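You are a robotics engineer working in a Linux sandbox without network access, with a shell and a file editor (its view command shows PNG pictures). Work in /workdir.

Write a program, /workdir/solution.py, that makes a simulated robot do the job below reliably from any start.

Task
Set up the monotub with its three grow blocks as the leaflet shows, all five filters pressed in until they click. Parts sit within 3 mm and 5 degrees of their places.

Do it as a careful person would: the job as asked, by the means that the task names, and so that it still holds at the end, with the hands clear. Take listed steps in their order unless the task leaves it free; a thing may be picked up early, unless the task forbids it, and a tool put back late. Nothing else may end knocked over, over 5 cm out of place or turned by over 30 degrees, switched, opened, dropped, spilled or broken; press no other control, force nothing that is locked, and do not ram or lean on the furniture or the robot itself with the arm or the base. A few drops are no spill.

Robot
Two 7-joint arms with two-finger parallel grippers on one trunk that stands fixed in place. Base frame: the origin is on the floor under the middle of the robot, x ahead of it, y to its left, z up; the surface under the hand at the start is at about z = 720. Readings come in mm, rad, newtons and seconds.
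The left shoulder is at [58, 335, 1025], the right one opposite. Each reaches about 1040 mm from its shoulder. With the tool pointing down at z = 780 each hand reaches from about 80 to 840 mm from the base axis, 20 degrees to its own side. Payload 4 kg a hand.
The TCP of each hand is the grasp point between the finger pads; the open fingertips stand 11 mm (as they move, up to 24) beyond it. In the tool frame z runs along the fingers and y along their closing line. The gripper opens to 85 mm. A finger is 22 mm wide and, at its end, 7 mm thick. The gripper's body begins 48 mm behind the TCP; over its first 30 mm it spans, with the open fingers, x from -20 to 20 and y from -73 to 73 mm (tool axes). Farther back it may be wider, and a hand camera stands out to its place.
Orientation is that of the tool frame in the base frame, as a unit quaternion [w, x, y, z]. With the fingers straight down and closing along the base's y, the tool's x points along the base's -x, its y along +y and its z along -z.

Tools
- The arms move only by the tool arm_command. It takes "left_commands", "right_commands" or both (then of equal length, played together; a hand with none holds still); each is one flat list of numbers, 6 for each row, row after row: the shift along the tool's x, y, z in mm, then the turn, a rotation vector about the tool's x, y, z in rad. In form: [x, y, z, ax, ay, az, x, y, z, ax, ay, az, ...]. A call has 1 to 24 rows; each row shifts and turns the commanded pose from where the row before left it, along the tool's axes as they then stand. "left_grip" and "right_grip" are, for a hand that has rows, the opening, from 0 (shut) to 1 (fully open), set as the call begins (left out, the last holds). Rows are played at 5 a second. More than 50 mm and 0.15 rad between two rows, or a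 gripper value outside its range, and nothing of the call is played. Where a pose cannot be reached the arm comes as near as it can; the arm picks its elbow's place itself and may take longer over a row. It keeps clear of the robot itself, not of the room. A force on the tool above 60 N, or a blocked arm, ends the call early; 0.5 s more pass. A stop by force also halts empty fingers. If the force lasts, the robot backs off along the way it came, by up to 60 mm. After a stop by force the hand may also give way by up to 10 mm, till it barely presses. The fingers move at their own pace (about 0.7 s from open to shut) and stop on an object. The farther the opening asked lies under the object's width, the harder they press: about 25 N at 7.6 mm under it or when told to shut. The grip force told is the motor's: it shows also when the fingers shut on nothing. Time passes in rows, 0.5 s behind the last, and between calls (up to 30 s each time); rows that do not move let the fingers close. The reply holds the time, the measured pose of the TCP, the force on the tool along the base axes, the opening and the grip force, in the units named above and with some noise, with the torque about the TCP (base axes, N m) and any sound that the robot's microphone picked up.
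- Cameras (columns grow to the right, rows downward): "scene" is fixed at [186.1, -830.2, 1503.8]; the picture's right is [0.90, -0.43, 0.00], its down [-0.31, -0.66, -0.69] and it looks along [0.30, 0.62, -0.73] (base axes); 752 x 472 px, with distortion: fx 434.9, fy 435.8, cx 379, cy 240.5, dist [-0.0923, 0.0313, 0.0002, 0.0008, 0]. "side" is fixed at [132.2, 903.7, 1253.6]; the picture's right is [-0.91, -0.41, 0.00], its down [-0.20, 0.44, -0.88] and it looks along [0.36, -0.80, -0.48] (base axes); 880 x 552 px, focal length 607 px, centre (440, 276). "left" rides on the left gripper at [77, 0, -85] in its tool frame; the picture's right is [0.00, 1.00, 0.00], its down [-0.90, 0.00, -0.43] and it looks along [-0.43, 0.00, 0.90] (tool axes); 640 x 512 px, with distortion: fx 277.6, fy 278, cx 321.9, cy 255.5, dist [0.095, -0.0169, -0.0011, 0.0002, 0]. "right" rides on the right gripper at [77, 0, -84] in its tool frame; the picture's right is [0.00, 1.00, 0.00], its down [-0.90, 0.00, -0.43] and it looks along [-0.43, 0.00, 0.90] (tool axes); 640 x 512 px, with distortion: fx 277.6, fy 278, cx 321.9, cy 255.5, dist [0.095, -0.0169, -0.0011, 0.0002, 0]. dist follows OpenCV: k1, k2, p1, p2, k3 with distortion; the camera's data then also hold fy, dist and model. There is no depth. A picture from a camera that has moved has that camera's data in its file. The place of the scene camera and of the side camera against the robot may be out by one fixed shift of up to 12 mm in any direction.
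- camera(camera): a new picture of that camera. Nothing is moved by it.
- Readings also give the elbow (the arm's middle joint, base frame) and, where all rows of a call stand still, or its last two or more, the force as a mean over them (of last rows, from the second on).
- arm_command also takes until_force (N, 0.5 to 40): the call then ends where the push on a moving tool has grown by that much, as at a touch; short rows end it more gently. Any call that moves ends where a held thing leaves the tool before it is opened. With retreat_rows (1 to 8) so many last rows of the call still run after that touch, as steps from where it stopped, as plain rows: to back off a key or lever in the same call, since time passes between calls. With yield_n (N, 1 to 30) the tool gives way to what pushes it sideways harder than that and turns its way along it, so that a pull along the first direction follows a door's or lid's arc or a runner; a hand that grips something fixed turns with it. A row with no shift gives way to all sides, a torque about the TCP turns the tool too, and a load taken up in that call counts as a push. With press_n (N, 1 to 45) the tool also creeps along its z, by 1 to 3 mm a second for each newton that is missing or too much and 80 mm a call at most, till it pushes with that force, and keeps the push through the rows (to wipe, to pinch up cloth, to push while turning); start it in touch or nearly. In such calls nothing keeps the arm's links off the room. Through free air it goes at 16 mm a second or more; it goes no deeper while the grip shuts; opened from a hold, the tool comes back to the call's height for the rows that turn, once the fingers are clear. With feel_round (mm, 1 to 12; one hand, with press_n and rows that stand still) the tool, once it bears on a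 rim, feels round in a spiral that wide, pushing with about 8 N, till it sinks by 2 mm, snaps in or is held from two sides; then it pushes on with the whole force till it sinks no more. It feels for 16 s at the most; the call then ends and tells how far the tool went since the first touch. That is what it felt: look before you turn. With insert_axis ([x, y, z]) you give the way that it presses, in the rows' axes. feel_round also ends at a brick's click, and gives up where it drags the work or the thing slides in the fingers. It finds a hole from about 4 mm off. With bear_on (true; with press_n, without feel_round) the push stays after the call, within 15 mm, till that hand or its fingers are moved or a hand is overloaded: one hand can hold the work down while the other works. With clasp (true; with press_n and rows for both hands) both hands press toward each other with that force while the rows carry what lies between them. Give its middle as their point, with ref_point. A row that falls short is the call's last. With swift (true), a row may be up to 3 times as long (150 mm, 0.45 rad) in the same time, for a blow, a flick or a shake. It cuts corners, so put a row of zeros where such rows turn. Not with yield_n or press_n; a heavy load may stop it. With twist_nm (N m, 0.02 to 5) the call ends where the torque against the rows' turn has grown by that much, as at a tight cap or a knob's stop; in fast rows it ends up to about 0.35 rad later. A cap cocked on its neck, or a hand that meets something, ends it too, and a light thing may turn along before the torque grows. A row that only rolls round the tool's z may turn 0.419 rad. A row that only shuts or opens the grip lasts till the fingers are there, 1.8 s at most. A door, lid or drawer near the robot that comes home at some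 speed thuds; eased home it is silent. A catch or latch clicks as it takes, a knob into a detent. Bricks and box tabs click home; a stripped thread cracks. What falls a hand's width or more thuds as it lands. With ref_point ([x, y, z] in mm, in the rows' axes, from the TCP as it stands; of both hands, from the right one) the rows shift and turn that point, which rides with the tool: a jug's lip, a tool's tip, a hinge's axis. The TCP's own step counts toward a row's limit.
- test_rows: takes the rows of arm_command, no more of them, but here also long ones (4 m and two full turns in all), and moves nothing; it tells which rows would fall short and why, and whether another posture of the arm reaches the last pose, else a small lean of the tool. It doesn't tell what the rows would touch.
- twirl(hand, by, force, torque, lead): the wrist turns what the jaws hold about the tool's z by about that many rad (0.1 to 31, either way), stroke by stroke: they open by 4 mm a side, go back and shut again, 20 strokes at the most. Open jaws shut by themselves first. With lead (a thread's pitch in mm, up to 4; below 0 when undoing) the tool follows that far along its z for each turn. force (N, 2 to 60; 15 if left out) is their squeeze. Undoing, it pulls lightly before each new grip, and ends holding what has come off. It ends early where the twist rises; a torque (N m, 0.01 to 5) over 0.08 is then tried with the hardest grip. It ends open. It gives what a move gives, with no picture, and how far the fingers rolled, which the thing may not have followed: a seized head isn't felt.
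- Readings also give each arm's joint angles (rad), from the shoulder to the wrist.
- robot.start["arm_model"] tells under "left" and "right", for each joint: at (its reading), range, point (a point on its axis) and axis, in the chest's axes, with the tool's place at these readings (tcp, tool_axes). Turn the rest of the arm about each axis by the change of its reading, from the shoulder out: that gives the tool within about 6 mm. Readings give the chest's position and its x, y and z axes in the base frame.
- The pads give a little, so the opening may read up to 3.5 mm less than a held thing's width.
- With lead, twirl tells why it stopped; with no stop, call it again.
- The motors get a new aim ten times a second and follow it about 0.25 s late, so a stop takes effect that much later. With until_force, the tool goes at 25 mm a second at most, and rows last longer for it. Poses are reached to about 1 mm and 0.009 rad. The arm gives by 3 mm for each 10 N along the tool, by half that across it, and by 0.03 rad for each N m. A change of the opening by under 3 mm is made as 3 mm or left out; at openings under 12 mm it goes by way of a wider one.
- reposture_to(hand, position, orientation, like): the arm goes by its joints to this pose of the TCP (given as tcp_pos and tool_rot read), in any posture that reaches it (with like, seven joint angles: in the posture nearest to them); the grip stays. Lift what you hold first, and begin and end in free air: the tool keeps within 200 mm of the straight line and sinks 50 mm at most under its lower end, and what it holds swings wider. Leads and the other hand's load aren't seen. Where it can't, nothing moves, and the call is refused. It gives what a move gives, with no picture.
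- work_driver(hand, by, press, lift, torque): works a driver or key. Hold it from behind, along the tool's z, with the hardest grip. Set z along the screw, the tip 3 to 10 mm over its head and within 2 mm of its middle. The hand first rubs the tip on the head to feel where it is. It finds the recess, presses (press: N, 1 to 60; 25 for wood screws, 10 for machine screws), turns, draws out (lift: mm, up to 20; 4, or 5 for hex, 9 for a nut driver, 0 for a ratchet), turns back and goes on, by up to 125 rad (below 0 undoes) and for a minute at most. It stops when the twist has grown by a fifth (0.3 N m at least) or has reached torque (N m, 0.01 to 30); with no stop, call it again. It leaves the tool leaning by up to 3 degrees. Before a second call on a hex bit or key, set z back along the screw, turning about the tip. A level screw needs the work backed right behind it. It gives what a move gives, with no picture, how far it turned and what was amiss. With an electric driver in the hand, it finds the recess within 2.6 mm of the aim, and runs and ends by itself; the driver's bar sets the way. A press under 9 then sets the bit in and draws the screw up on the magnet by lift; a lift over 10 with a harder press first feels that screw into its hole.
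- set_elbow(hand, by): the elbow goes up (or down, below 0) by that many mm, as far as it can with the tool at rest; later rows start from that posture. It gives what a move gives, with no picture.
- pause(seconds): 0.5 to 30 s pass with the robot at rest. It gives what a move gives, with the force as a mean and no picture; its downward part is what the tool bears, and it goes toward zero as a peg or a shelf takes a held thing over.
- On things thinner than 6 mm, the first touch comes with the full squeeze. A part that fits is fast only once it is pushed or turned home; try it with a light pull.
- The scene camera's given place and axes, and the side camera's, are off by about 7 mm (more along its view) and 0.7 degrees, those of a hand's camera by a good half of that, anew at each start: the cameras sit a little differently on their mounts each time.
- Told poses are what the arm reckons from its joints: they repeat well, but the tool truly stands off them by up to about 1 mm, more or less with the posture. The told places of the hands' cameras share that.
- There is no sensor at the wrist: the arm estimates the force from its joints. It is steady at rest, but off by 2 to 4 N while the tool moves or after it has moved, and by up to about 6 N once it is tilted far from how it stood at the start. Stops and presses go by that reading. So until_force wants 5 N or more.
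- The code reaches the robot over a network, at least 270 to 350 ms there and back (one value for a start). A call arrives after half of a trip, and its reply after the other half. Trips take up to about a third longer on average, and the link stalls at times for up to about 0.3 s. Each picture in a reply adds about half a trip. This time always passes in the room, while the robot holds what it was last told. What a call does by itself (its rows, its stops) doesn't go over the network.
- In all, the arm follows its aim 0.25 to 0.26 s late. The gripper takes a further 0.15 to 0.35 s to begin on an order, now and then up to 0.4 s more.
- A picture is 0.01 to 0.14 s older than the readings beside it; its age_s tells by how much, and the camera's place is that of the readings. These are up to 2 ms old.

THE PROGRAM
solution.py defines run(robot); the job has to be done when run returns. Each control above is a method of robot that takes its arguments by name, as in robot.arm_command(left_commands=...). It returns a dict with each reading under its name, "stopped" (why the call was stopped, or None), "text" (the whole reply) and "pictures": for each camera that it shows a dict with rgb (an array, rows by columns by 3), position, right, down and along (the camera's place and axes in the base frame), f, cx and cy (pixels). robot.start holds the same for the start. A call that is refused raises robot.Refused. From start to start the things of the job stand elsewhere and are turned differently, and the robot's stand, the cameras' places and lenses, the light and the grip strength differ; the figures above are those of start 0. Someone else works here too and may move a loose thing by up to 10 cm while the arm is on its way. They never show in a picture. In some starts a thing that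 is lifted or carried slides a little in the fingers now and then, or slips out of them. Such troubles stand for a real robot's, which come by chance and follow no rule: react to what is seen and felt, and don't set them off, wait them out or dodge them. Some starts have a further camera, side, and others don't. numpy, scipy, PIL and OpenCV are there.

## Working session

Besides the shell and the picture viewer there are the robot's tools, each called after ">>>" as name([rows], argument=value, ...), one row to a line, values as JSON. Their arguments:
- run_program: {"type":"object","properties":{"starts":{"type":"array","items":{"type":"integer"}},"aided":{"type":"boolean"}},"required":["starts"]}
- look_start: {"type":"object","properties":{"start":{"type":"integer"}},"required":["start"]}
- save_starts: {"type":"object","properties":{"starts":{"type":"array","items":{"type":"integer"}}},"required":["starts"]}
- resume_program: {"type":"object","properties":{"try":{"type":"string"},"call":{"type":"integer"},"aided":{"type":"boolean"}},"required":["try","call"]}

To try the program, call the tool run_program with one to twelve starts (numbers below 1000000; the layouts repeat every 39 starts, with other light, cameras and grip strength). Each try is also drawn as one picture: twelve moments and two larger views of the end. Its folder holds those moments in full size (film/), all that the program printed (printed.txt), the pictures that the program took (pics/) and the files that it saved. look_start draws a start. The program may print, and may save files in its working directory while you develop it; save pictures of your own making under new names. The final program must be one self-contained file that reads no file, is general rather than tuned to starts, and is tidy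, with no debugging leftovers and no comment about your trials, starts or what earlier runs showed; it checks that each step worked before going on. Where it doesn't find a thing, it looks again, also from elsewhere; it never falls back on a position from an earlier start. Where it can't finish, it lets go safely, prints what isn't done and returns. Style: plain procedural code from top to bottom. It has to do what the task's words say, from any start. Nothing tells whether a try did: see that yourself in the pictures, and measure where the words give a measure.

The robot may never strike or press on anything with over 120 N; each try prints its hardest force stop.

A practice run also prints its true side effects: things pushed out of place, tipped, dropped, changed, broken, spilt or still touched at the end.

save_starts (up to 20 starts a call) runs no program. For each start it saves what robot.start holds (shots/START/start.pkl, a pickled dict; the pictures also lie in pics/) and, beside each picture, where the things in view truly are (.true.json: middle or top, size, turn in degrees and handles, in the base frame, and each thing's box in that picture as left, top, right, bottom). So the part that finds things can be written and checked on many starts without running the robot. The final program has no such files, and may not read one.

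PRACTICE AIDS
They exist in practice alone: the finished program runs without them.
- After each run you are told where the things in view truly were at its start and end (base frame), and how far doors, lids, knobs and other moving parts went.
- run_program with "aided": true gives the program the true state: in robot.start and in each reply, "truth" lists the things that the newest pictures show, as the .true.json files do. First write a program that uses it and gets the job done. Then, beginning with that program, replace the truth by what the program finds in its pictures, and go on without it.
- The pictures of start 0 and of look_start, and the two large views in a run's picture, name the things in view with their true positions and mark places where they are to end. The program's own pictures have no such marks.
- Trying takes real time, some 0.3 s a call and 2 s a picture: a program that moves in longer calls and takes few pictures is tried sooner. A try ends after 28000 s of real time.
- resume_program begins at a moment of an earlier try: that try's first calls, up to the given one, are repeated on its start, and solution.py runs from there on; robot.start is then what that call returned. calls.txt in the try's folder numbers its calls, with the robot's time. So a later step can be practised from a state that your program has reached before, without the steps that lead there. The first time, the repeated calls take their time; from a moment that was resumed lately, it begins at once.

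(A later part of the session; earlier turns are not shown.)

```bash
cd /workdir && sed -n 1,330p src/f_act.py
```

```text
# ---------------------------------------------------------------- getting about

def follow(hand):
    """Lets what a hand holds go along with it, and checks that it is still held."""
    thing = BOT.held[hand]
    if thing:
        thing.pose = BOT.tool[hand] @ inv(thing.grip)
        if width_of(hand) < thing.width - 4 or 'left the tool' in str(BOT.reply['stopped']):
            BOT.held[hand] = None
            lose(thing)
            expect(False, f'the {thing.kind.name} slipped out of the fingers')


def go(hand, *poses, **options):
    ended = move({hand: poses}, **options)
    follow(hand)
    return ended


def creep(hand, *poses, step=5.0, force=8):
    """Moves slowly and stops at a touch. Tells whether the hand got to the last pose."""
    go(hand, *poses, step=step, until_force=force)
    return apart(BOT.tool[hand], poses[-1])[0] < 3


def close_in(hand, pose):
    """Corrects the place of a hand that is nearly at a pose till it is there."""
    for _ in range(4):
        distance, angle = apart(BOT.tool[hand], pose)
        if distance < 0.7 and angle < 0.4:
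            return
        go(hand, pose, step=3)


def load_of(hand):
    """Points of what a hand holds, in the tool frame."""
    thing = BOT.held[hand]
    return carry(inv(thing.grip), thing.kind.edges[:, 0]) if thing else np.zeros((0, 3))


def drawn_out(hand, tool):
    """Where a hand goes from a pose to come clear of what it is at."""
    way = plan_exit(tool, tool, width_of(hand), carry(tool, load_of(hand)))
    return shifted(tool, EXIT * (way.outward if way else way_out(tool)))


def rise(hand, height):
    """Draws a hand out along its fingers and then straight up to a height."""
    clear = drawn_out(hand, BOT.tool[hand])
    go(hand, clear, step=15)
    go(hand, raised(clear, max(height - clear[2, 3], 0)))


def flipped(hand):
    """Whether the shoulder or the wrist of an arm has turned over, so that a joint may soon run into its end."""
    joints = np.array(BOT.reply[hand + '_joint angles'])
    return joints[[1, 5]].min() < -0.3 or np.abs(joints[[0, 2, 4]]).max() > 2.5


def unflip(hand):
    """Brings an arm that has flipped back to its usual posture, high above the table."""
    if flipped(hand):
        note('UNFLIP', hand, np.round(BOT.reply[hand + '_joint angles'], 2))  #D
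        rise(hand, 1080)
        pose = raised(PARKED[hand], 60)
        try:
            keep(BOT.robot.reposture_to(hand=hand, position=pose[:3, 3].tolist(), like=[0, 0.4, 0, 1.5, 0, 1.3, 0],
                                        orientation=np.roll(Rotation.from_matrix(pose[:3, :3]).as_quat(), 1).tolist()))
        except BOT.robot.Refused:
            note('REFUSED')  #D
            go(hand, pose)
        follow(hand)


def ease(hand):
    """Frees an arm that has run into the end of a joint: the tool rises a little and turns toward straight down."""
    yaw, pitch, roll = tool_angles(hand, BOT.tool[hand])
    note('EASE', hand, round(pitch), round(roll))  #D
    go(hand, at(*(BOT.tool[hand][:3, 3] + 40 * UP)) @ pointing(yaw, pitch / 2, roll / 2), step=10)


def route(hand, pose, step, opening):
    """Poses that lead to a pose over whatever is in between, with a load no higher than it has to be."""
    thing = BOT.held[hand]
    points = np.r_[gripper_skin(round(max(width_of(hand), opening or 0)))[::3], load_of(hand)]
    heights = terrain(0 if thing and all(map(known, KIT.things)) else 130, thing)
    path = plan_detour(hand, pose, step) if thing else path_through(hand, [pose], step)
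    places = np.array([some[:3, 3] for some in path])
    needs = places[:, 2] - [headroom(heights, carry(some, points)) for some in path]
    needs[[0, -1]] = np.maximum(needs, places[:, 2])[[0, -1]]
    levels = (needs - 1.3 * norm(places[:, None, :2] - places[:, :2], axis=2)).max(axis=1)
    return [raised(some, level - some[2, 3]) for some, level in zip(path, levels)]


def travel(hand, pose, opening=None):
    """Goes to a pose, slowly with a load. Tells whether the arm reaches it."""
    step = 25 if BOT.held[hand] else 40
    for _ in range(2):
        unflip(hand)
        way = route(hand, pose, step, opening) if max(apart(BOT.tool[hand], pose)) > 12 else []
        expect(go(hand, *way, pose, step=1.25 * step - 1, opening=opening), 'the way was blocked')
        distance, angle = apart(BOT.tool[hand], within_reach(hand, pose))
        if distance < 8 and angle < 3:
            return True
        note('SHORT', hand, round(distance), round(angle), np.round(BOT.reply[hand + '_joint angles'], 2))  #D
        if distance > 40:
            ease(hand)
    return False


def reach(hand, pose, opening=None):
    expect(travel(hand, pose, opening), f'the {hand} arm falls short')


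def park(hand):
    if apart(BOT.tool[hand], PARKED[hand])[0] > 20:
        travel(hand, PARKED[hand], OPEN)


# ---------------------------------------------------------------- looking over the table

def tour():
    """Pictures of the whole table from above, each time from other places."""
    shift = np.array([(0, 0, 0), (-70, 60, -30), (50, -40, 20)][KIT.tours % 3])
    KIT.tours += 1
    views = []
    for hand in HANDS:
        unflip(hand)
        if BOT.tool[hand][2, 3] < 980:
            park(hand)
    for place, pitch in (((560, 480, 1150), 5), ((720, 270, 1150), 30)):
        move({hand: [viewpoint((place + shift) * (1, SIDE[hand], 1), 180, pitch)] for hand in HANDS}, opening=OPEN)
        views += [look(hand) for hand in HANDS]
    for hand in HANDS:
        post = viewpoint(((560, 90, 1170) + shift) * (1, SIDE[hand], 1), 90 * SIDE[hand], 20)
        move({hand: [post], OTHER[hand]: [PARKED[OTHER[hand]]]})
        views.append(look(hand))
    return views


def views_round(place, radius):
    """Close pictures, from four sides, of something at a place."""
    views, distance, heights = [], 70 + 0.85 * radius, terrain(130)
    for side in spokes(4, 0.5):
        eye = place + distance * np.r_[side, 1.5]
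        post = cheapest([post for hand in HANDS for post in posts_for(hand, place, eye, heights)],
                        lambda post: 5 * (views != [] and post.hand != views[-1].hand))
        if post:
            park(OTHER[post.hand])
            travel(post.hand, post.tool, OPEN)
            views.append(look(post.hand))
    return views


def examine(thing, overview):
    """Finds a thing that may have fallen, wherever and however it lies."""
    for place in sightings(thing, overview):
        views = views_round(place, thing.kind.radius)
        result = len(views) > 1 and fit_fallen(thing, views, place)
        if result and result.share > thing.kind.sure - 0.12:
            settle(thing, result.pose)
            if tilt_of(thing.pose) < 5 and thing.pose[2, 3] < TABLE + 3:
                thing.pose = at(*thing.pose[:2, 3], TABLE) @ rz(heading(thing.pose[:3, 0]))
            thing.examined = True
            note('EXAMINED', thing.kind.name, show(thing.pose), round(result.share, 2))  #D
            return


def find_all(views, things):
    """Finds things again, or anew where they stand upright. Loose ones that are not found are lost."""
    for thing in things:
        if not (known(thing) and locate(thing, views)):
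            result = search(thing, views, *WHOLE_TABLE)
            if result:
                settle(thing, result.pose)
            elif not thing.placed:
                lose(thing)


def survey():
    """Looks for everything on the table again, closely for the things that are in doubt or not found."""
    views = tour()
    for thing in loose_ones():
        if thing.doubtful:
            lose(thing)
    find_all(views, [KIT.top] + list(filter(known, loose_ones())))
    for thing in loose_ones():
        if not known(thing):
            examine(thing, views)
        thing.doubtful = False


def first_survey():
    """Calibrates the hand cameras on the fingers and the things, and finds the things."""
    views = [view_of(hand, BOT.robot.start['pictures'][hand]) for hand in HANDS] + tour()
    for view in views[2:4]:
        find_pads(view)
    calibrate(views, [], (3, 2, 2))
    for some in (KIT.things[:3], KIT.things[3:]):
        find_all(views, some)
        calibrate(views, list(filter(known, KIT.things)), (7, 5, 4, 3, 2, 2, 1.5))
    for _ in range(2):
        unsure = [thing for thing in KIT.things if fit_thing(thing, thing.pose, views).share < thing.kind.sure - 0.03]
        note('UNSURE', [thing.kind.name for thing in unsure])  #D
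        if not unsure:
            break
        views += tour()
        for thing in unsure:
            lose(thing)
        find_all(views, unsure)
    expect(known(KIT.tub), 'the tub cannot be found')
    found = list(filter(known, KIT.things))
    feet = np.concatenate([carry(thing.pose, thing.kind.edges[:, 0])[:, :2] for thing in found])
    KIT.area = np.insert(ConvexHull(feet).equations, 2, 0, axis=1)[None]
    patterns = [speckles(thing.pose, views, solids_of(found, thing)) for thing in found if thing.kind is BLOCK]
    KIT.speckles = [pattern for pattern in patterns if pattern is not None]
    note('survey', [(t.kind.name, show(t.pose)) for t in KIT.things], [show(inv(MOUNT) @ BOT.mount[h]) for h in HANDS])  #D


def stays(thing, view):
    """Finds a thing again, from higher up if need be. Tells whether it still is where it was."""
    hand, before = view.hand, thing.pose
    sure = locate(thing, [view]) > thing.kind.sure
    if not sure:
        rise(hand, 1080)
        least = 0 if thing.placed or thing.examined else thing.kind.sure
        expect(locate(thing, [look(hand)]) > least, f'the {thing.kind.name} is not as it was')
    distance, angle = apart(before, thing.pose)
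    if distance > 8 or (angle > 6 and thing.kind.period):
        return False
    if not sure:
        go(hand, drawn_out(hand, view.tool))
        creep(hand, view.tool)
    return True


def watch(hand):
    """A picture of the tub's rim, best from a corner, past the big part that the other hand holds over it."""
    posts, heights, target = [], terrain(130), carry(KIT.tub.pose, (0, 0, 60))
    for side in spokes(24):
        for post in posts_for(hand, target, carry(KIT.tub.pose, (*300 * side, 290)), heights):
            post.cost += 12 * (side[0] ** 2 - side[1] ** 2) ** 2
            posts.append(post)
    post = cheapest(posts, lambda post: crowding(hand, post.tool, BOT.tool[OTHER[hand]]))
    expect(post, 'there is no place to watch the tub from')
    travel(hand, post.tool, OPEN)
    return look(hand)


# ---------------------------------------------------------------- taking and putting

def take(way):
    """Takes a thing as planned, looking at it on the way down. Tells False if it has been moved."""
    hand, thing, grip, outward = way.hand, way.thing, way.grip, way.take.exit.outward
    note('take', thing.kind.name, hand, tool_angles(hand, thing.pose @ way.take.tool).round(), round(way.cost, 1), way.take.opening)  #D
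    park(OTHER[hand])
    reach(hand, shifted(thing.pose @ way.take.tool, EXIT * outward + 65 * UP), way.take.opening)
    if not stays(thing, look(hand)):
        return False
    go(hand, shifted(thing.pose @ way.take.tool, EXIT * outward), step=20, rest=2)
    if not stays(thing, look(hand)):
        return False
    arrived = creep(hand, thing.pose @ way.take.tool)
    if not stays(thing, look(hand)):
        rise(hand, 0)
        return False
    expect(arrived, f'something is in the way at the {thing.kind.name}')
    excess = set_grip(hand, grip.width - 12) - grip.width
    note('width', width_of(hand))  #D
    most = {GRID.name: 12, BLOCK.name: 5}.get(thing.kind.name, 3)
    expect(-3.6 < excess < most, f'the fingers missed the {thing.kind.name}')
    in_wall = thing.kind is VENT and any(apart(KIT.tub.pose @ vent, thing.pose)[0] < 25 for vent in VENTS)
    outward = thing.pose[:3, 0] if in_wall else outward
    thing.grip, thing.width, BOT.held[hand] = grip.tool, grip.width, thing
    go(hand, shifted(BOT.tool[hand], EXIT * outward), step=8)
    expect(find_in_hand(thing, look(hand)), f'the {thing.kind.name} cannot be made out in the fingers')
    return True


def let_go(hand, way):
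    """Opens a hand and draws it up, clear of what it held."""
    BOT.held[hand] = None
    set_grip(hand, way.opening)
    if way.seat.by_wall:
        target = parting(place_of(way.seat), BOT.tool[hand], width_of(hand))
        for _ in range(3):
            go(hand, halfway(BOT.tool[hand], target), step=1.5)
        go(hand, target, step=1)
    go(hand, shifted(BOT.tool[hand], 40 * way_out(BOT.tool[hand])), step=10)


def set_aside(hand, seats):
    """Sets the held thing down on the table, feeling for it. Tells whether its pose is sure."""
    thing = BOT.held[hand]
    way = plan_put(hand, thing, seats, thing.grip, thing.width)
    expect(way, f'there is no room to set the {thing.kind.name} down')
    goal = KIT.table.pose @ way.local
    note('aside', show(goal), tool_angles(hand, goal @ thing.grip).round(), round(way.cost, 1))  #D
    reach(hand, raised(goal, 35) @ thing.grip)
    seen = find_in_hand(thing, look(hand))
    arrived = creep(hand, goal @ thing.grip, step=3)
    let_go(hand, way)
    thing.pose = goal
    return seen and arrived and tilt_of(way.seat.lean) < 1


def aim(hand, seats, offset):
    """Brings the held thing to an offset from the best of its seats, and looks at both. Returns the way."""
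    thing = BOT.held[hand]
    big = thing.kind.radius > 100
    for _ in range(4):
        way = plan_put(hand, thing, seats, thing.grip, thing.width)
        expect(way, f'the {thing.kind.name} cannot be put in its place as it is held')
        held = place_of(way.seat) @ offset @ inv(way.seat.local) @ way.local
        reach(hand, raised(held, way.seat.entry + 20) @ thing.grip)
        view, tub, grip = look(hand), KIT.tub.pose, thing.grip
        still = stays(KIT.top, watch(OTHER[hand]) if big else view)
        expect(find_in_hand(thing, view), f'the {thing.kind.name} cannot be made out in the fingers')
        follow(hand)
        if still and apart(grip, thing.grip)[1] < 3:
            if thing.kind is BLOCK:
                settle(KIT.tub, fit_filled_tub(view).pose)
                note('FILLED', show(inv(tub) @ KIT.tub.pose))  #D
            if big and apart(tub, KIT.tub.pose)[0] < 2.5:
                settle(KIT.tub, halfway(tub, KIT.tub.pose))
            note('put', thing.kind.name, tool_angles(hand, way.seat.base.pose @ way.local @ thing.grip).round(), round(way.cost, 1))  #D
            return way
        park(OTHER[hand])
    raise Setback('things do not keep still')
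```

```bash
cd /workdir && sed -n 330,640p src/f_act.py
```

```text
def lower(hand, goal, entry):
    """Lowers the held thing from the height entry to a pose. Tells whether it got there."""
    thing = BOT.held[hand]
    if entry > 50:
        go(hand, raised(goal, entry) @ thing.grip, step=10)
        if not creep(hand, raised(goal, 20) @ thing.grip):
            return False
        find_in_hand(thing, look(hand))
        entry = 16
    go(hand, raised(goal, entry) @ thing.grip, step=10)
    close_in(hand, raised(goal, entry) @ thing.grip)
    if creep(hand, raised(goal, 2.5) @ thing.grip, step=3) and not BOT.reply['stopped']:
        close_in(hand, raised(goal, 2.5) @ thing.grip)
        creep(hand, goal @ thing.grip, step=1)
    note('lowered', show(inv(goal) @ thing.pose), force_on(hand))  #D
    return thing.pose[2, 3] - goal[2, 3] < 3.5


def press(shifts):
    """Pushes on in small steps till there is a click, then eases off. Tells whether it clicked."""
    hand = list(shifts)[0]
    before, steps = force_on(hand), 0

    def push():
        return (before - force_on(hand)) @ unit(shifts[hand])
    while 'snap' not in BOT.heard and steps < 22 and push() < 34:
        nudge(shifts)
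        steps += 1
    note('pressed', steps, BOT.heard, [force_on(h) for h in shifts])  #D
    while push() > 2 and steps > 0:
        back = min(max(int(push() / 5), 1), steps)
        nudge({name: -back * shift for name, shift in shifts.items()})
        steps -= back
    follow(hand)
    return 'snap' in BOT.heard


def put_in(hand, seats):
    """Lowers the held thing into one of its seats; the fan filter is pressed home."""
    thing = BOT.held[hand]
    for _ in range(3):
        way = aim(hand, seats, at())
        goal, BOT.heard = way.seat.base.pose @ way.local, ''
        if thing.kind is CAP:
            done = thing.clicked = lower(hand, raised(goal, 2.5), way.seat.entry) and press({hand: -1.2 * UP})
        else:
            done = lower(hand, goal, way.seat.entry)
        if done:
            let_go(hand, way)
            thing.pose = place_of(way.seat)
            return
        go(hand, raised(goal, way.seat.entry) @ thing.grip, step=12)
    expect(False, f'the {thing.kind.name} does not go into its place')


def brace(hand, grip):
    """Pinches a wall of the tub. Tells False if the tub has been moved."""
    reach(hand, raised(KIT.tub.pose @ grip, 60), 30)
    if not stays(KIT.tub, look(hand)):
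        return False
    expect(creep(hand, raised(KIT.tub.pose @ grip, 35), KIT.tub.pose @ grip), 'something is in the way at the wall')
    expect(0.8 < set_grip(hand, 0) < 6, 'the fingers missed the wall')
    return True


def unbrace(hand):
    set_grip(hand, width_of(hand) + 18)
    rise(hand, 0)
    park(hand)


def pull_tub(way):
    """Pulls the tub along the table by one of its walls."""
    note('PULL', way.hand, way.shift.round())  #D
    park(OTHER[way.hand])
    if brace(way.hand, way.tool):
        KIT.pulled, before = True, BOT.tool[way.hand]
        creep(way.hand, shifted(before, way.shift), step=2, force=25)
        settle(KIT.tub, shifted(KIT.tub.pose, (BOT.tool[way.hand] - before)[:3, 3] * (1, 1, 0)))
        expect(locate(KIT.tub, [look(way.hand)]), 'the tub is not where it was pulled')
        unbrace(way.hand)


def enter_vent(hand, goal):
    """Brings the held filter's stem into a vent and presses it home. Tells whether it clicked."""
    thing, outward = BOT.held[hand], goal[:3, 0]
    before, nearly, home = (shifted(goal, gap * outward) @ thing.grip for gap in (NEARLY + 12, NEARLY, 1))

    def gap():
        return (thing.pose - goal)[:3, 3] @ outward
    go(hand, raised(before, 60), step=20)
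    expect(creep(hand, before, nearly) or creep(hand, nearly), 'something is in the way at the vent')
    go(hand, nearly)
    BOT.heard = ''
    if not creep(hand, home, step=1.5):
        note('again', show(inv(goal) @ thing.pose), force_on(hand))  #D
        creep(hand, home, step=1, force=10)
    note('entered', show(inv(goal) @ thing.pose), force_on(hand))  #D
    if gap() > 8.5:
        send({hand: []}, 4, press_n=10, feel_round=4, insert_axis=(-outward @ BOT.tool[hand][:3, :3]).tolist())
        follow(hand)
        note('felt', show(inv(goal) @ thing.pose), force_on(hand), BOT.reply['text'][:300])  #D
    if gap() < 8.5 and press({hand: -1.2 * outward, OTHER[hand]: 1.2 * outward}):
        return True
    creep(hand, shifted(BOT.tool[hand], 35 * outward), step=3, force=20)
    return gap() < 12


def push_in(hand, seats):
    """Pushes the held filter into a vent till it clicks, while the other hand holds the tub."""
    thing, helper = BOT.held[hand], OTHER[hand]
    for _ in range(3):
        way = aim(hand, seats, at(55) if thing.grip[0, 0] < 0 else at(10, 0, 45))
        if not brace(helper, way.brace.tool):
            park(helper)
            continue
        view = look(hand)
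        expect(locate(KIT.tub, [view]) and find_in_hand(thing, view), 'the filter or its vent cannot be seen')
        goal = KIT.tub.pose @ way.local
        thing.clicked = enter_vent(hand, goal)
        if thing.clicked:
            BOT.held[hand], thing.pose = None, goal
            set_grip(hand, way.opening)
            go(hand, shifted(BOT.tool[hand], 12 * goal[:3, 0]), step=12)
        go(hand, raised(shifted(goal, 40 * goal[:3, 0]), 30) @ thing.grip, step=12)
        unbrace(helper)
        if thing.clicked:
            return
    expect(False, 'the vent filter does not click')


def look_at_seat(hand, thing):
    """Measures a thing that has been let go in its seat, and what it sits on."""
    go(hand, raised(BOT.tool[hand], 125 if thing.kind.radius > 50 else 25), opening=OPEN)
    view, before = look(hand), KIT.top.pose
    if thing.kind is not LID:
        expect(locate(KIT.top, [view]), 'the tub is not where it was')
    if thing.kind is BLOCK:
        measure_contents(view)
    pose = thing.pose = KIT.top.pose @ inv(before) @ thing.pose
    result = fit_thing(thing, pose, [view], PERCHED)
    note('SITS', thing.kind.name, show(inv(pose) @ result.pose), round(result.share, 2), result.count)  #D
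    expect(result.share > thing.kind.sure - 0.1, f'the {thing.kind.name} is not where it was put')
    if thing.kind is not VENT and abs(result.pose - pose)[2, 3] < 4.5 and tilt_of(result.pose) < 4:
        result = fit_thing(thing, pose, [view])
        note('LEVEL', thing.kind.name, show(inv(pose) @ result.pose), round(result.share, 2), result.count)  #D
    thing.pose = result.pose


def seated(thing, seat):
    """Whether a thing is in a seat. A filter must have clicked, and then sits fast."""
    kind, error = thing.kind, inv(place_of(seat)) @ likest(thing.kind, thing.pose, place_of(seat))
    shift = carry(error, kind.middle) - kind.middle
    if thing.placed or kind is VENT or kind is CAP:
        return (thing.placed or thing.clicked) and norm(shift) < 6
    askew = apart(error, at())[1] if kind.period else tilt_of(error)
    slack = {GRID.name: 1.9, BLOCK.name: 2.4, LID.name: 2.2}.get(kind.name, 4)    # the others are held by their holes
    return norm(shift[:2]) < slack and abs(shift[2]) < 3 and askew < 3.5


# ---------------------------------------------------------------- the job

def free_hands():
    """Takes the empty hands out of the way, and sets down what the others hold."""
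    for hand in HANDS:
        if not BOT.held[hand] and apart(BOT.tool[hand], PARKED[hand])[0] > 20:
            set_grip(hand, width_of(hand) + 16)
            rise(hand, 1000)
            park(hand)
    for hand in HANDS:
        if BOT.held[hand]:
            thing = BOT.held[hand]
            lying = [attitude for attitude in (at(), ry(90), ry(-90), rx(90), rx(-90), ry(180))
                     if max((attitude @ like @ inv(thing.pose))[2, 2] for like in thing.kind.likenesses) > 0.6]
            set_aside(hand, [seat for attitude in lying for seat in islice(free_seats(thing, attitude), 300)])


def sitter(kind, seats):
    """The part of a kind that is in one of some seats, and from now on counts as placed, or None."""
    for thing, seat in product(KIT.things, seats):
        if thing.kind is kind and seated(thing, seat):
            thing.pose, thing.placed = likest(kind, thing.pose, place_of(seat)), True
            return thing
    return None


def bring(kind, seats):
    """Brings a part of a kind into one of some seats, or does what is needed before that."""
    things = loose_ones(kind)
    pull = things and kind is VENT and not KIT.pulled and plan_pull(things[0], seats)
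    if pull:
        pull_tub(pull)
        return
    way = plan_step(things, seats)
    for thing in things:
        thing.doubtful = not way
    expect(way, f'no {kind.name} is found that can be brought to its place')
    hand, thing, tool = way.hand, way.thing, way.thing.pose @ way.take.tool
    try:
        if not take(way):
            return
        if way.put.seat.base is KIT.table:
            thing.doubtful = not set_aside(hand, [way.put.seat])
            return
        (push_in if kind is VENT else put_in)(hand, seats)
        look_at_seat(hand, thing)
    except Setback:
        thing.doubtful = True
        thing.failed += [(hand, tool)] if known(thing) else []
        raise


def install(kind, seats):
    """Sees to it that a part of a kind is in one of some seats, trying again where something goes wrong."""
    upset = False
    for _ in range(12):
        try:
            if upset or any(thing.doubtful for thing in loose_ones()):
                free_hands()
                survey()
            upset = False
            if not sitter(kind, seats):
                bring(kind, seats)
            if sitter(kind, seats):
                return sitter(kind, seats)
        except Setback as setback:
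            print(f'Looking again, as {setback}.')
            upset = True
    raise Setback(f'the {kind.name} could not be put in its place')


def blocks_stay():
    """Looks into the tub. Tells whether its blocks are still in their seats; those that are not count as loose."""
    blocks = [thing for thing in KIT.things if thing.kind is BLOCK]
    target, heights = carry(KIT.tub.pose, (0, 0, 70)), terrain(130)
    post = cheapest(post for hand in HANDS for post in posts_for(hand, target, target + (-40, 0, 280), heights))
    if post:
        park(OTHER[post.hand])
        travel(post.hand, post.tool, OPEN)
        view = look(post.hand)
        locate(KIT.tub, [view])
        measure_contents(view)
        for block in blocks:
            result = fit_thing(block, block.pose, [view], PERCHED)
            distance, angle = apart(block.pose, result.pose)
            block.doubtful = result.share < BLOCK.sure - 0.15 or distance > 5 or angle > 4
            error = min(apart(block.pose, place_of(block_seats(x)[0]))[0] for x in POCKETS)
            note('CHECK', round(error, 2), round(result.share, 2), result.count)  #D
            block.placed = error < 2.7 and not block.doubtful
    return all(block.placed for block in blocks)


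def fill_tub():
    """The steps before the lid. The middle block goes in first, so that its weight holds the grid in place."""
    install(GRID, [seat_of(KIT.tub, at(z=4), 135)])
    for x in POCKETS:
        install(BLOCK, block_seats(x))
    for vent in sorted(VENTS, key=lambda vent: -(KIT.tub.pose @ vent)[0, 3]):
        install(VENT, vent_seats(vent))


def assemble():
    """The steps of the leaflet, in its order."""
    fill_tub()
    if not blocks_stay():
        fill_tub()
    KIT.top = install(LID, [seat_of(KIT.tub, at(z=120) @ rz(yaw), 18) for yaw in (0, 180)])
    install(NOZZLE, [seat_of(KIT.top, at(*NOZZLE_HOLE, 5), 22)])
    install(GAUGE, [seat_of(KIT.top, at(*GAUGE_HOLE, 6), 22)])
    fan = install(FAN, [seat_of(KIT.top, at(*FAN_HOLE, 14), 18)])
    install(CAP, [seat_of(fan, at(z=18), 16)])


def clear_away():
    """Leaves the hands empty and out of the way. A thing that finds no room is set down where it is."""
    try:
        free_hands()
    except Setback:
        for hand in HANDS:
            if BOT.held[hand]:
                move({hand: [raised(BOT.tool[hand], TABLE - BOT.tool[hand][2, 3])]}, step=5, until_force=6)
                set_grip(hand, width_of(hand) + 16)
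                move({hand: [raised(BOT.tool[hand], 120)]})


def begin(robot):
    BOT.robot, BOT.tool, BOT.heard = robot, {}, ''
    BOT.gain = {hand: np.ones(3) for hand in HANDS}
    BOT.mount = {hand: MOUNT for hand in HANDS}
    BOT.held = {hand: None for hand in HANDS}
    keep(robot.start)
    unknown = at(*WHOLE_TABLE[0], -2000)
    KIT.things = [Record(kind=kind, pose=unknown, last=unknown, placed=kind is TUB, clicked=False, doubtful=False,
                         examined=False, failed=[]) for kind in PARTS]
    KIT.tub, KIT.top, KIT.grid = KIT.things[0], KIT.things[0], KIT.things[2]
    KIT.table = Record(pose=at(z=TABLE))
    KIT.area, KIT.tours, KIT.pulled = np.array([[(1, 0, 0, -900)]]), 0, False


def run(robot):
    begin(robot)
    try:
        first_survey()
        assemble()
    except Setback as setback:
        print(f'Stopping, as {setback}.')
    clear_away()
    undone = [thing.kind.name for thing in loose_ones()]
    print('Not in place: ' + ', '.join(undone) + '.' if undone else 'The monotub is set up.')
```

```bash
cd /workdir && cat off.py devlog.py && ls -t tmp/*.py | head -20 && cat tmp/surv.py
```

```text
"""offline helpers"""
import sys, os, glob, pickle, json, time
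import numpy as np, cv2
src=''.join(open(f).read() for f in sorted(glob.glob('/workdir/src/*.py')))
exec(compile(src,'src','exec'))
np.set_printoptions(precision=2,suppress=True,linewidth=220)
def note(*a): print(*a)
def reset(start):
    BOT.tool={}; BOT.heard=''; BOT.gain={h:np.ones(3) for h in HANDS}; BOT.mount={h:MOUNT.copy() for h in HANDS}; keep(start)
def load(d,only=None):
    log=pickle.load(open(d+'/log.pkl','rb')); reset(log[0][2])
    files={c:sorted(glob.glob(f'{d}/pics/*_{c}.png')) for c in HANDS}; idx={c:0 for c in HANDS}; out=[]; truth={}
    for n,(name,kw,r) in enumerate(log):
        if 'left_tcp_pos' in r: keep(r)
        for c,p in r['pictures'].items():
            if c not in HANDS or idx[c]>=len(files[c]): continue
            f=files[c][idx[c]]; idx[c]+=1
            if only is not None and n not in only: continue
            p=dict(p,rgb=cv2.imread(f)[:,:,::-1]); v=view_of(c,p); v.file=f; v.call=n; v.truth=r.get('truth'); v.reply=BOT.reply; out.append(v)
    return out,log
NAMES={'monotub':TUB,'drain grid':GRID,'grow block':BLOCK,'monotub lid':LID,'vent filter':VENT,'mist nozzle':NOZZLE,'humidity gauge':GAUGE,'air fan':FAN,'fan filter':CAP}
def layout(s):
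    T={}
    for f in glob.glob(f'/workdir/shots/{s%39}/pics/*.true.json'):
        for t in json.load(open(f))['things']:
            if t['name'] in NAMES: T[(t['name'],tuple(t['centre']))]=t
    return list(T.values())
def tile(ims,out,cols):
    H=max(i.shape[0] for i in ims);W=max(i.shape[1] for i in ims)
    ims=[cv2.copyMakeBorder(i,0,H-i.shape[0],0,W-i.shape[1],0) for i in ims]
    while len(ims)%cols: ims.append(ims[0]*0)
    cv2.imwrite(out,np.vstack([np.hstack(ims[i:i+cols]) for i in range(0,len(ims),cols)]))
def draw(v,things,z=1.,crop=None,size=None,pads=False,others=None):
    sets=[seen_edges(v,t.kind,t.pose,solids_of(others or things,t)) for t in things]+([moved_edges(v.tool,PAD_STRIPS)] if pads else [])
    E=np.concatenate(sets); im=np.clip(v.image[:,:,::-1]*1.15,0,255).astype(np.uint8); lo=np.zeros(2); hi=np.array([640,512.])
    if len(E):
        uv=project(v,E[:,0]); o,w,_=compare(v,E,1.5)
        if crop: lo=np.maximum(uv.min(0)-crop,0); hi=np.minimum(uv.max(0)+crop,hi); z=size/max(hi-lo)
    im=cv2.warpAffine(im,np.array([[z,0,-lo[0]*z],[0,z,-lo[1]*z]]),tuple(((hi-lo)*z).astype(int)),flags=cv2.INTER_CUBIC)
    if len(E):
        for q,ww in zip(uv,w): cv2.circle(im,tuple(np.round((q-lo)*z*8).astype(int)),9,(0,255,0) if ww>0.2 else (0,0,255),-1,cv2.LINE_AA,3)
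    return im
def show(T): return f'{T[:3,3].round(1)} {Rotation.from_matrix(T[:3,:3]).as_euler("ZYX",degrees=True).round(1)}'
def truth_pose(t):
    k=NAMES[t['name']]; c=t['centre']
    return at(c[0],c[1],t['foot_top_z'][0])@rz(t['yaw'])
def match(kind,pose,T):
    c=[t for t in T if NAMES[t['name']] is kind]
    t=min(c,key=lambda t:norm(np.array(t['centre'][:2])-pose[:2,3])); P=truth_pose(t)
    per=kind.period or 1e-6
    return pose[:3,3]-P[:3,3],(heading(pose[:3,0])-t['yaw']+per/2)%per-per/2
KINDS={k.name:k for k in NAMES.values()}
def state(log,n):
    while 'state' not in log[n][2]: n-=1
    th,m=log[n][2]['state']; BOT.mount=dict(m)
    KIT.things=[Record(kind=KINDS[k],pose=p.copy(),placed=pl,failed=[],examined=False,clicked=True) for k,p,pl in th]; KIT.tub=KIT.top=KIT.things[0]; KIT.grid=KIT.things[2]
    if KIT.things[1].placed: KIT.top=KIT.things[1]
    return KIT.things
def overlay(d,calls,out='tmp/a.png',cols=2,z=1.2):
    views,log=load(d,set(calls)); ims=[]
    for v in views:
        th=state(log,min(v.call+1,len(log)-1)); ims.append(draw(v,[t for t in th if t.pose[2,3]>0],z))
    tile(ims,out,cols)
def tail(d,pat='',skip='search|survey'):
    import re
    for l in open(d+'/log.txt'):
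        if re.search(pat,l) and not re.search(skip,l): print(l.rstrip()[:170])


# ---- development logging (not part of the final program) ----
_run = run
import warnings; warnings.filterwarnings('ignore', message='Gimbal')
_LOG = []
_OUT = []
def show(T):
    return '(%.1f %.1f %.1f | %.1f %.1f %.1f)' % (*T[:3, 3], *Rotation.from_matrix(T[:3, :3]).as_euler('xyz', degrees=True))
def note(*a):
    if not _OUT: _OUT.append(open('log.txt', 'w', buffering=1))
    print(len(_LOG) - 1, 't%.0f' % BOT.reply['t'], *[str(x).replace('np.float64', '') for x in a], file=_OUT[0])
def run(robot):
    import pickle, traceback, time
    log = _LOG
    del log[:]
    def strip(r):
        d = {k: v for k, v in r.items() if k != 'pictures'}
        d['pictures'] = {c: {a: b for a, b in p.items() if a != 'rgb'} for c, p in r.get('pictures', {}).items()}
        if hasattr(KIT, 'things'):
            d['state'] = ([(t.kind.name, t.pose.copy(), t.placed) for t in KIT.things], dict(BOT.mount))
        return d
    class W:
        Refused = robot.Refused
        start = robot.start
        def __getattr__(self, name):
            f = getattr(robot, name)
            def g(**kw):
                try:
                    r = f(**kw)
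                except robot.Refused as e:
                    log.append((name, kw, {'refused': str(e), 'pictures': {}}))
                    raise
                log.append((name, kw, strip(r)))
                if r.get('truth'): globals()['TRUTH'] = r['truth']
                if r.get('heard') and r['heard'] != 'snap': note('HEARD', r['heard'])
                return r
            return g
    log.append(('start', {}, strip(robot.start)))
    globals()['TRUTH'] = robot.start.get('truth')
    try:
        _run(W())
        if robot.start.get('truth'):
            for c in ('scene', 'side'):
                try: W().camera(camera=c)
                except robot.Refused: pass
    except Exception:
        print(traceback.format_exc()[-200:]); note(traceback.format_exc())
    finally:
        print('cpu', round(time.process_time(), 1), 'calls', len(log) - 1)
        pickle.dump(log, open('log.pkl', 'wb'))
tmp/e10.py
tmp/c1.py
tmp/surv.py
tmp/judge.py
tmp/risk.py
tmp/e9.py
tmp/e8.py
tmp/e7.py
tmp/sol_old.py
tmp/over.py
tmp/e6.py
tmp/ed.py
tmp/fill.py
tmp/part.py
tmp/padstat.py
tmp/cal4.py
tmp/x_blocks.py
tmp/t5.py
tmp/clr.py
tmp/inhand2.py
"""replays the first survey on recorded pictures; prints shares and errors against the layout's truth"""
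import sys; sys.path.insert(0,'/workdir')
import off
from off import *
def replay(d,mount_error=None,quiet=True):
    log=pickle.load(open(d+'/log.pkl','rb'))
    cams=[n for n,(nm,kw,r) in enumerate(log) if nm=='camera'][:6]
    views,log=load(d,set(cams))
    class Rb: start=dict(log[0][2],pictures={h:dict(log[0][2]['pictures'][h],rgb=cv2.imread(f'{d}/pics/000_{h}.png')[:,:,::-1]) for h in HANDS})
    off.begin(Rb); n=[0]
    def tour(): n[0]+=1; return list(views)
    off.tour=tour
    if quiet: off.note=lambda *a:None
    t0=time.process_time(); off.first_survey(); dt=time.process_time()-t0
    T=layout(int(d.split('start')[-1])); out=[]
    for t in KIT.things:
        if not off.known(t): out.append((t.kind.name,0,999)); continue
        r=off.fit_thing(t,t.pose,views)
        e=min([norm(np.array(u['centre'][:2])-t.pose[:2,3]) for u in T if NAMES[u['name']] is t.kind] or [0])
        out.append((t.kind.name,r.share,e))
    return out,n[0],dt,views
def runs():
    D={}
    for d in sorted(glob.glob('runs/0[2-9]*_start*')+glob.glob('runs/01[5-9]_start*')):
        if os.path.exists(d+'/log.pkl') and os.path.exists(d+'/pics/000_left.png'): D[int(d.split('start')[-1])]=d
    return [D[k] for k in sorted(D)]
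def line(d):
    try: out,n,dt,_=replay(d)
    except Exception as e: return f'{d[5:]} ERR {e!r}'
    m=[Rotation.from_matrix((inv(MOUNT)@BOT.mount[h])[:3,:3]).as_rotvec(degrees=True) for h in HANDS]
    return '%s tours %d cpu %.0f big %s blocks %s small %.2f worst %.1f rot %.1f %.1f'%(d[5:],n,dt,' '.join('%.2f'%o[1] for o in out[:3]),' '.join('%.2f'%o[1] for o in out[3:6]),min(o[1] for o in out[6:]),max(o[2] for o in out),norm(m[0]),norm(m[1]))
if __name__=='__main__':
    from multiprocessing import Pool
    cv2.setNumThreads(1)
    with Pool(2) as p:
        for l in p.imap(line,sys.argv[1:] or runs()): print(l,flush=True)
```

```bash
cd /workdir && cat src/c_vision.py
```

```text
# ---------------------------------------------------------------- pictures

MOUNT = np.array([[0, -0.9028, -0.43, 76.85], [1, 0, 0, 0], [0, -0.43, 0.9028, -84.8], [0, 0, 0, 1]])
WOOD = np.array([140.0, 99.0, 80.0])    # the table's colour, which sets the white balance


def arm_solids(hand):
    """The gripper and the forearm of an arm as it stands."""
    tool, elbow = BOT.tool[hand], np.array(BOT.reply[hand + '_elbow'])
    along = unit(wrist_of(tool) - elbow)
    forearm = at(*elbow) @ rz(heading(along)) @ ry(angle_of(along[2]))
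    return np.r_[moved_solids(tool, gripper_solids(width_of(hand))),
                 moved_solids(forearm, [drum(55, -50, FOREARM + 50)])]


def view_of(hand, picture):
    """A hand camera's picture with the pose of the tool and what of the robot may be in the way."""
    axes = np.array([picture['right'], picture['down'], picture['along']]).T
    BOT.tool[hand][:3, :3] = Rotation.from_matrix(axes @ MOUNT[:3, :3].T).as_matrix()
    image = cv2.GaussianBlur(picture['rgb'].astype(np.float32), (0, 0), 0.6)
    some = image[::4, ::4].reshape(-1, 3) + 2
    red, green = np.log(some[:, :2] / some[:, 2:]).T
    wood = (red > 0.3) & (red < 0.85) & (green > 0.15 * red) & (green < 0.55 * red) & (some[:, 0] > 70)
    if wood.mean() > 0.04:
        BOT.gain[hand] = WOOD / np.median(some[wood], axis=0)
    lens = np.array([[picture['f'], 0, picture['cx']], [0, picture['fy'], picture['cy']], [0, 0, 1]])
    own = moved_solids(BOT.tool[hand], gripper_solids(width_of(hand) - 1)[:-1])
    return Record(hand=hand, tool=BOT.tool[hand].copy(), lens=lens, dist=np.array(picture['dist'], float),
                  image=image * np.float32(BOT.gain[hand]), robot=np.r_[own, arm_solids(OTHER[hand])], masks={})


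def look(hand):
    return view_of(hand, BOT.robot.camera(camera=hand)['pictures'][hand])


def camera_of(view):
    return view.tool @ BOT.mount[view.hand]


def project(view, points):
    """The pixels of points; far outside the picture for those that are not before the camera."""
    local = carry(inv(camera_of(view)), points)
    x, y = np.moveaxis(np.clip(local[..., :2] / np.maximum(local[..., 2:], 1e-3), -1.3, 1.3), -1, 0)
    k1, k2, p1, p2, k3 = view.dist
    r = x * x + y * y
    gain = 1 + r * (k1 + r * (k2 + r * k3))
    bent = np.stack([x * gain + 2 * p1 * x * y + p2 * (r + 2 * x * x),
                     y * gain + 2 * p2 * x * y + p1 * (r + 2 * y * y)], axis=-1)
    return bent * view.lens.diagonal()[:2] + view.lens[:2, 2]


def sample(image, pixels, method=cv2.INTER_LINEAR):
    return cv2.remap(image, pixels.astype(np.float32), None, method)


def masks_of(view):
    """Where the picture has each of the kit's colours, thin lines, and a view clear of the robot."""
    if not view.masks:
        r, g, b = np.moveaxis(view.image + 2, -1, 0)
        red, green = np.log(r / b), np.log(g / b)
        grey = (np.abs(red - 0.05) < 0.3) & (np.abs(green) < 0.25)
        bright = np.log(g)
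        slope = np.hypot(cv2.Sobel(bright, -1, 1, 0), cv2.Sobel(bright, -1, 0, 1))
        masks = {'blue': red < -0.35, 'green': g > 1.2 * np.maximum(r, b), 'grey': grey,
                 'orange': (red > 0.88) & (green < 0.6 * red) & (r > 60),
                 'yellow': (green > 0.4) & (green > 0.7 * red) & (r > g),
                 'dark': (g < 85) & (np.abs(red) < 0.28), 'white': grey & (g > 150),
                 'cream': (green > 0.58 * red - 0.05) & (red > -0.08) & (g > 125 - 200 * np.clip(red, 0, 0.3)),
                 'line': np.clip(slope / 0.5, 0, 1)}
        view.masks = {name: mask.astype(np.float32) for name, mask in masks.items()}
        height, width = g.shape
        pixels = np.mgrid[3.5:height:8, 3.5:width:8][::-1].reshape(2, -1).T
        rays = cv2.undistortPoints(pixels[:, None].copy(), view.lens, view.dist)[:, 0]
        camera = camera_of(view)
        hidden = screened(carry(camera, np.c_[rays, np.ones(len(rays))] * 700), camera[:3, 3], view.robot)
        clear = cv2.erode(np.float32(~hidden).reshape(-1, (width + 4) // 8), np.ones((3, 3)))
        view.masks['clear'] = cv2.resize(clear, (width, height))
    return view.masks


# ---------------------------------------------------------------- fitting edges

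def edge_offsets(view, pixels, across, reach):
    """For each pixel how far across its edge the picture's own edge lies, and how strong that is."""
    steps = np.arange(-reach - 1, reach + 1.01, 0.5)
    lines = pixels[:, None] + steps[:, None] * across[:, None]
    along = across[:, None, ::-1] * [1, -1]
    colours = sum(sample(view.image, lines + k * along, cv2.INTER_CUBIC) for k in (-1, 0, 1)) / 3
    slope = norm(colours[:, 2:] - colours[:, :-2], axis=2)
    before, here, after = slope[:, :-2], slope[:, 1:-1], slope[:, 2:]
    peaks = (here > before) * (here >= after) * np.sqrt(here) * np.exp(-(steps[2:-2] / reach) ** 2)
    best = np.arange(len(peaks)), peaks.argmax(axis=1)
    bend = np.minimum(before[best] - 2 * here[best] + after[best], -1e-6)
    found = peaks[best] > 0
    return (steps[2:-2][best[1]] + (before[best] - after[best]) / bend / 4) * found, here[best] * found


def showing(view, edges, solids):
    """Which samples of the edges the view shows."""
    eye = camera_of(view)[:3, 3]
    sight = eye - edges[:, 0]
    pixels = project(view, edges[:, 0])
    shown = ((edges[:, 2] * sight).sum(axis=1) > 0) != ((edges[:, 3] * sight).sum(axis=1) > 0)
    shown &= ((pixels > 5) & (pixels < np.array(view.image.shape[1::-1]) - 6)).all(axis=1)
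    shown[shown] = ~screened(edges[shown, 0], eye, solids)
    return shown


def compare(view, edges, reach):
    """Sets edges against the picture: offsets (pixels), their weights, and how they change per mm."""
    points, tangents = edges[:, 0], edges[:, 1]
    pixels = project(view, points)
    across = unit(project(view, points + 0.1 * tangents) - pixels)[:, ::-1] * [1, -1]
    aside = unit(np.cross(tangents, camera_of(view)[:3, 3] - points))
    slopes = aside * ((project(view, points + 0.1 * aside) - pixels) * across).sum(axis=1, keepdims=True) * 10
    offsets, strengths = edge_offsets(view, pixels, across, reach)
    return offsets, np.clip(strengths / 12, 0, 1) ** 2 / (1 + (offsets / (0.3 * reach)) ** 2), slopes


def levers(points, slopes, pose):
    """How the offsets change with a shift and a turn of the pose along its own axes."""
    turns = np.radians(np.cross(points - pose[:3, 3], slopes))
    return np.c_[slopes @ pose[:3, :3], turns @ pose[:3, :3]]


def nudged(pose, change):
    return pose @ at(*change[:3]) @ turn(change[3:])


def leeway(frame, pose, play):
    """The stiffness that holds a pose whose play is given along and about the axes of a frame."""
    axes = np.kron(np.eye(2), frame[:3, :3].T @ pose[:3, :3])
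    return axes.T @ np.diag(1 / np.square(play)) @ axes


def seen_edges(view, kind, pose, others):
    """The edges of a part at a pose that a view shows, with the solids of other things about."""
    edges = moved_edges(pose, kind.edges)
    own = moved_solids(pose, kind.solids[5:] if kind is TUB else kind.solids)
    return edges[showing(view, edges, np.r_[view.robot, own, others])]


def fit(kind, pose, views, others, stiffness, reaches=(7, 5, 4, 3, 2.5, 2, 2, 1.5)):
    """Moves a pose till the part's edges lie on those of the pictures.

    Returns the pose, the share of its visible edges that the pictures bear out, and their number.
    """
    middle = at(*kind.middle)
    frame, change = pose @ middle, np.zeros(6)
    for turn_no, reach in enumerate(reaches):
        if turn_no % 3 == 0:
            pose = nudged(frame, change) @ inv(middle)
            shown = [(view, moved_edges(inv(pose @ middle), seen_edges(view, kind, pose, others))) for view in views]
        here, normal, pull, borne = nudged(frame, change), stiffness.copy(), -stiffness @ change, [[]]
        for view, edges in shown:
            if len(edges):
                edges = moved_edges(here, edges)
                offsets, weights, slopes = compare(view, edges, reach)
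                lever = levers(edges[:, 0], slopes, here)
                normal += lever.T @ (lever * weights[:, None])
                pull += lever.T @ (weights * offsets)
                borne.append(weights * (1 + (offsets / (0.3 * reach)) ** 2) * (np.abs(offsets) < 0.9))
        change += np.linalg.solve(normal, pull)
    borne = np.concatenate(borne)
    return Record(pose=nudged(frame, change) @ inv(middle), share=borne.sum() / (len(borne) + 4), count=len(borne))


# ---------------------------------------------------------------- searching by colour

def candidates(kind, views, middle, half, level, count):
    """The poses, upright on a level and near a place, where the views best show a part's colours."""
    cell = 4.0 if kind.radius > 100 else 2.0
    size = int(kind.radius / cell) + 6
    xs, ys = (np.arange(-h - size * cell, h + size * cell, cell) + m for m, h in zip(middle, half))
    plan = np.stack(np.meshgrid(xs, ys, indexing='ij'), axis=-1)
    maps = []
    for colour, heights, _ in kind.patches:
        total = seen = 0
        for view in views:
            masks = masks_of(view)
            pixels = [project(view, np.dstack([plan, np.full(plan.shape[:2], level + z)])) for z in heights]
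            clear = np.min([sample(masks['clear'], some) for some in pixels], axis=0)
            total = total + clear * (2 * np.min([sample(masks[colour], some) for some in pixels], axis=0) - 1)
            seen = seen + clear
        maps.append(total / np.maximum(seen + 0.3, 1))
    stencil = np.mgrid[-size:size + 1, -size:size + 1].transpose(1, 2, 0) * cell
    yaws = np.arange(0, max(kind.period, 1), 4 if kind.radius > 100 else 6 if kind.radius > 50 else 15)
    scores = np.zeros((len(yaws), len(xs) - 2 * size, len(ys) - 2 * size), np.float32)
    for score, yaw in zip(scores, yaws):
        for evidence, (_, _, shape) in zip(maps, kind.patches):
            depth = shape(stencil @ rz(yaw)[:2, :2])
            inside, around = depth < -0.5, (depth > 1) & (depth < 4 * cell)
            inside = inside * np.where(depth > -4 * cell, 1, 0.2)
            weights = np.float32(inside / inside.sum() - around / around.sum())
            score += cv2.filter2D(evidence, -1, weights)[size:-size, size:-size] / (2 * len(maps))
    plan, found = plan[size:-size, size:-size], []
    while len(found) < count and scores.max() > 0.08:
        k, i, j = np.unravel_index(scores.argmax(), scores.shape)
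        found.append((at(*plan[i, j], level) @ rz(yaws[k]), scores[k, i, j]))
        scores[:, norm(plan - plan[i, j], axis=-1) < 20 + kind.radius / 5] = 0
    return found


def filling(clouds, view, mask):
    """How well each cloud of points fills a mask: its points lie within, and what is round it does not."""
    pixels, ways = project(view, clouds), spokes(12)
    rim = np.take_along_axis(pixels, (pixels @ ways.T).argmax(axis=1)[..., None], axis=1)
    within = sample(mask, pixels).mean(axis=1) + sample(mask, rim - 3 * ways).mean(axis=1)
    return within / 2 - sample(mask, rim + 4 * ways).mean(axis=1) / 2


def tumbles(kind, views, place):
    """For each side that a part may have fallen on, level or aslant, the pose near a place in which
    it best fills its colours in the views, with a score. A swarm of poses closes in on its best."""
    random, count, masks = np.random.default_rng(KIT.tours), 300, []
    points = random.choice(kind.edges[:, 0], 100) - kind.middle
    for view in views:
        mask = np.max([masks_of(view)[colour] for colour, _, _ in kind.patches], axis=0)
        mask = cv2.morphologyEx(mask, cv2.MORPH_CLOSE, np.ones((7, 7)))
        masks.append(cv2.GaussianBlur(np.where(view.masks['clear'] > 0.5, mask, 0.5), (0, 0), 2))
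    for slant, side in product((0, 0.25), (ry(0), ry(90), ry(180), ry(270), rx(90), rx(270))):
        turns = Rotation.from_matrix([(rz(yaw) @ side)[:3, :3] for yaw in random.uniform(0, 360, count)])
        places = np.tile(place, (count, 1))
        for scale in np.geomspace(1, 0.05, 12):
            turns = Rotation.from_rotvec(random.normal(size=(count, 3)) * (slant, slant, 0.4) * scale) * turns
            places = places + random.normal(size=(count, 3)) * (8 + kind.radius / 5) * scale
            clouds = points @ turns.as_matrix().swapaxes(1, 2) + places[:, None]
            lift = np.maximum(TABLE - clouds[..., 2].min(axis=1), 0)[:, None] * UP
            scores = np.mean([filling(clouds + lift[:, None], *pair) for pair in zip(views, masks)], axis=0)
            best = np.resize(np.argsort(-scores)[:30], count)
            turns, places = turns[best], (places + lift)[best]
        yield at(*places[0]) @ turn(turns[0].as_rotvec(degrees=True)) @ at(*-kind.middle), scores.max()


def speckles(pose, views, others):
    """The pattern on the top of a block in the view that faces it best, or None if none shows it."""
    face = carry(pose, np.mgrid[-20:21:2, -58:59:2, 59.5:60].reshape(3, -1).T)
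    best, pattern = 0.25, None
    for view in views:
        eye, pixels = camera_of(view)[:3, 3], project(view, face[None])
        shown = sample(masks_of(view)['clear'], pixels)[0] * ~screened(face, eye, others)
        facing = unit(eye - face.mean(axis=0)) @ pose[:3, 2] * shown.mean() ** 3
        if facing > best:
            light = np.log(sample(view.image, pixels).sum(axis=2) + 10).reshape(21, -1)
            spots = cv2.GaussianBlur(light, (0, 0), 1) - cv2.GaussianBlur(light, (0, 0), 5)
            best, pattern = facing, unit(spots.ravel())
    return pattern


# ---------------------------------------------------------------- calibrating the hand cameras

def find_pads(view):
    """Shifts a camera on its mount till the strips of the open fingers are where it shows them."""
    points = PAD_STRIPS[:, 0]
    inward = np.cross([1, 0, 0], PAD_STRIPS[:, 1]) * 1.3
    shifts = np.mgrid[-15:16:1.5, -15:16:1.5, -15:16:1.5].reshape(3, -1).T
    light = np.log(view.image[..., 1] + 10)
    inside, outside = (sample(light, project(view, carry(view.tool, points + side * inward - shifts[:, None])))
                       for side in (1, -1))
    BOT.mount[view.hand] = at(*shifts[np.clip(inside - outside, -0.2, 0.4).sum(axis=1).argmax()]) @ MOUNT


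def calibrate(views, things, reaches):
    """Fits both camera mounts, and the things on the table, to the views and the fingers in them.

    The fingers alone are too near to tell a camera's turn from its shift, so without things it is only shifted.
    """
    size, level = 12 + 6 * len(things), np.array([0, 1, 5])
    for reach in reaches:
        normal, pull = np.diag(np.resize([0.05] * 3 + [3.0 if things else 1e6] * 3, size)), np.zeros(size)
        for view in views:
            mount = 6 * HANDS.index(view.hand) + np.arange(6)
            sets = [(moved_edges(view.tool, PAD_STRIPS), None)]
            sets += [(seen_edges(view, thing.kind, thing.pose, solids_of(things, thing)), k)
                     for k, thing in enumerate(things)]
            for edges, k in sets:
                if len(edges):
                    offsets, weights, slopes = compare(view, edges, reach)
                    lever = np.zeros((len(edges), size))
                    lever[:, mount] = -levers(edges[:, 0], slopes, camera_of(view))
                    if k is not None:
                        lever[:, 12 + 6 * k + level] = levers(edges[:, 0], slopes, things[k].pose)[:, level]
                    normal += lever.T @ (lever * weights[:, None])
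                    pull += lever.T @ (weights * offsets)
        changes = np.linalg.solve(normal, pull).reshape(-1, 6)
        for hand, change in zip(HANDS, changes):
            BOT.mount[hand] = nudged(BOT.mount[hand], change)
        for thing, change in zip(things, changes[2:]):
            thing.pose = nudged(thing.pose, change)


def solids_of(things, *but):
    return np.concatenate([np.zeros((0, 14, 4))] + [moved_solids(thing.pose, thing.kind.solids) for thing in things
                                                    if not any(thing is other for other in but)])
```

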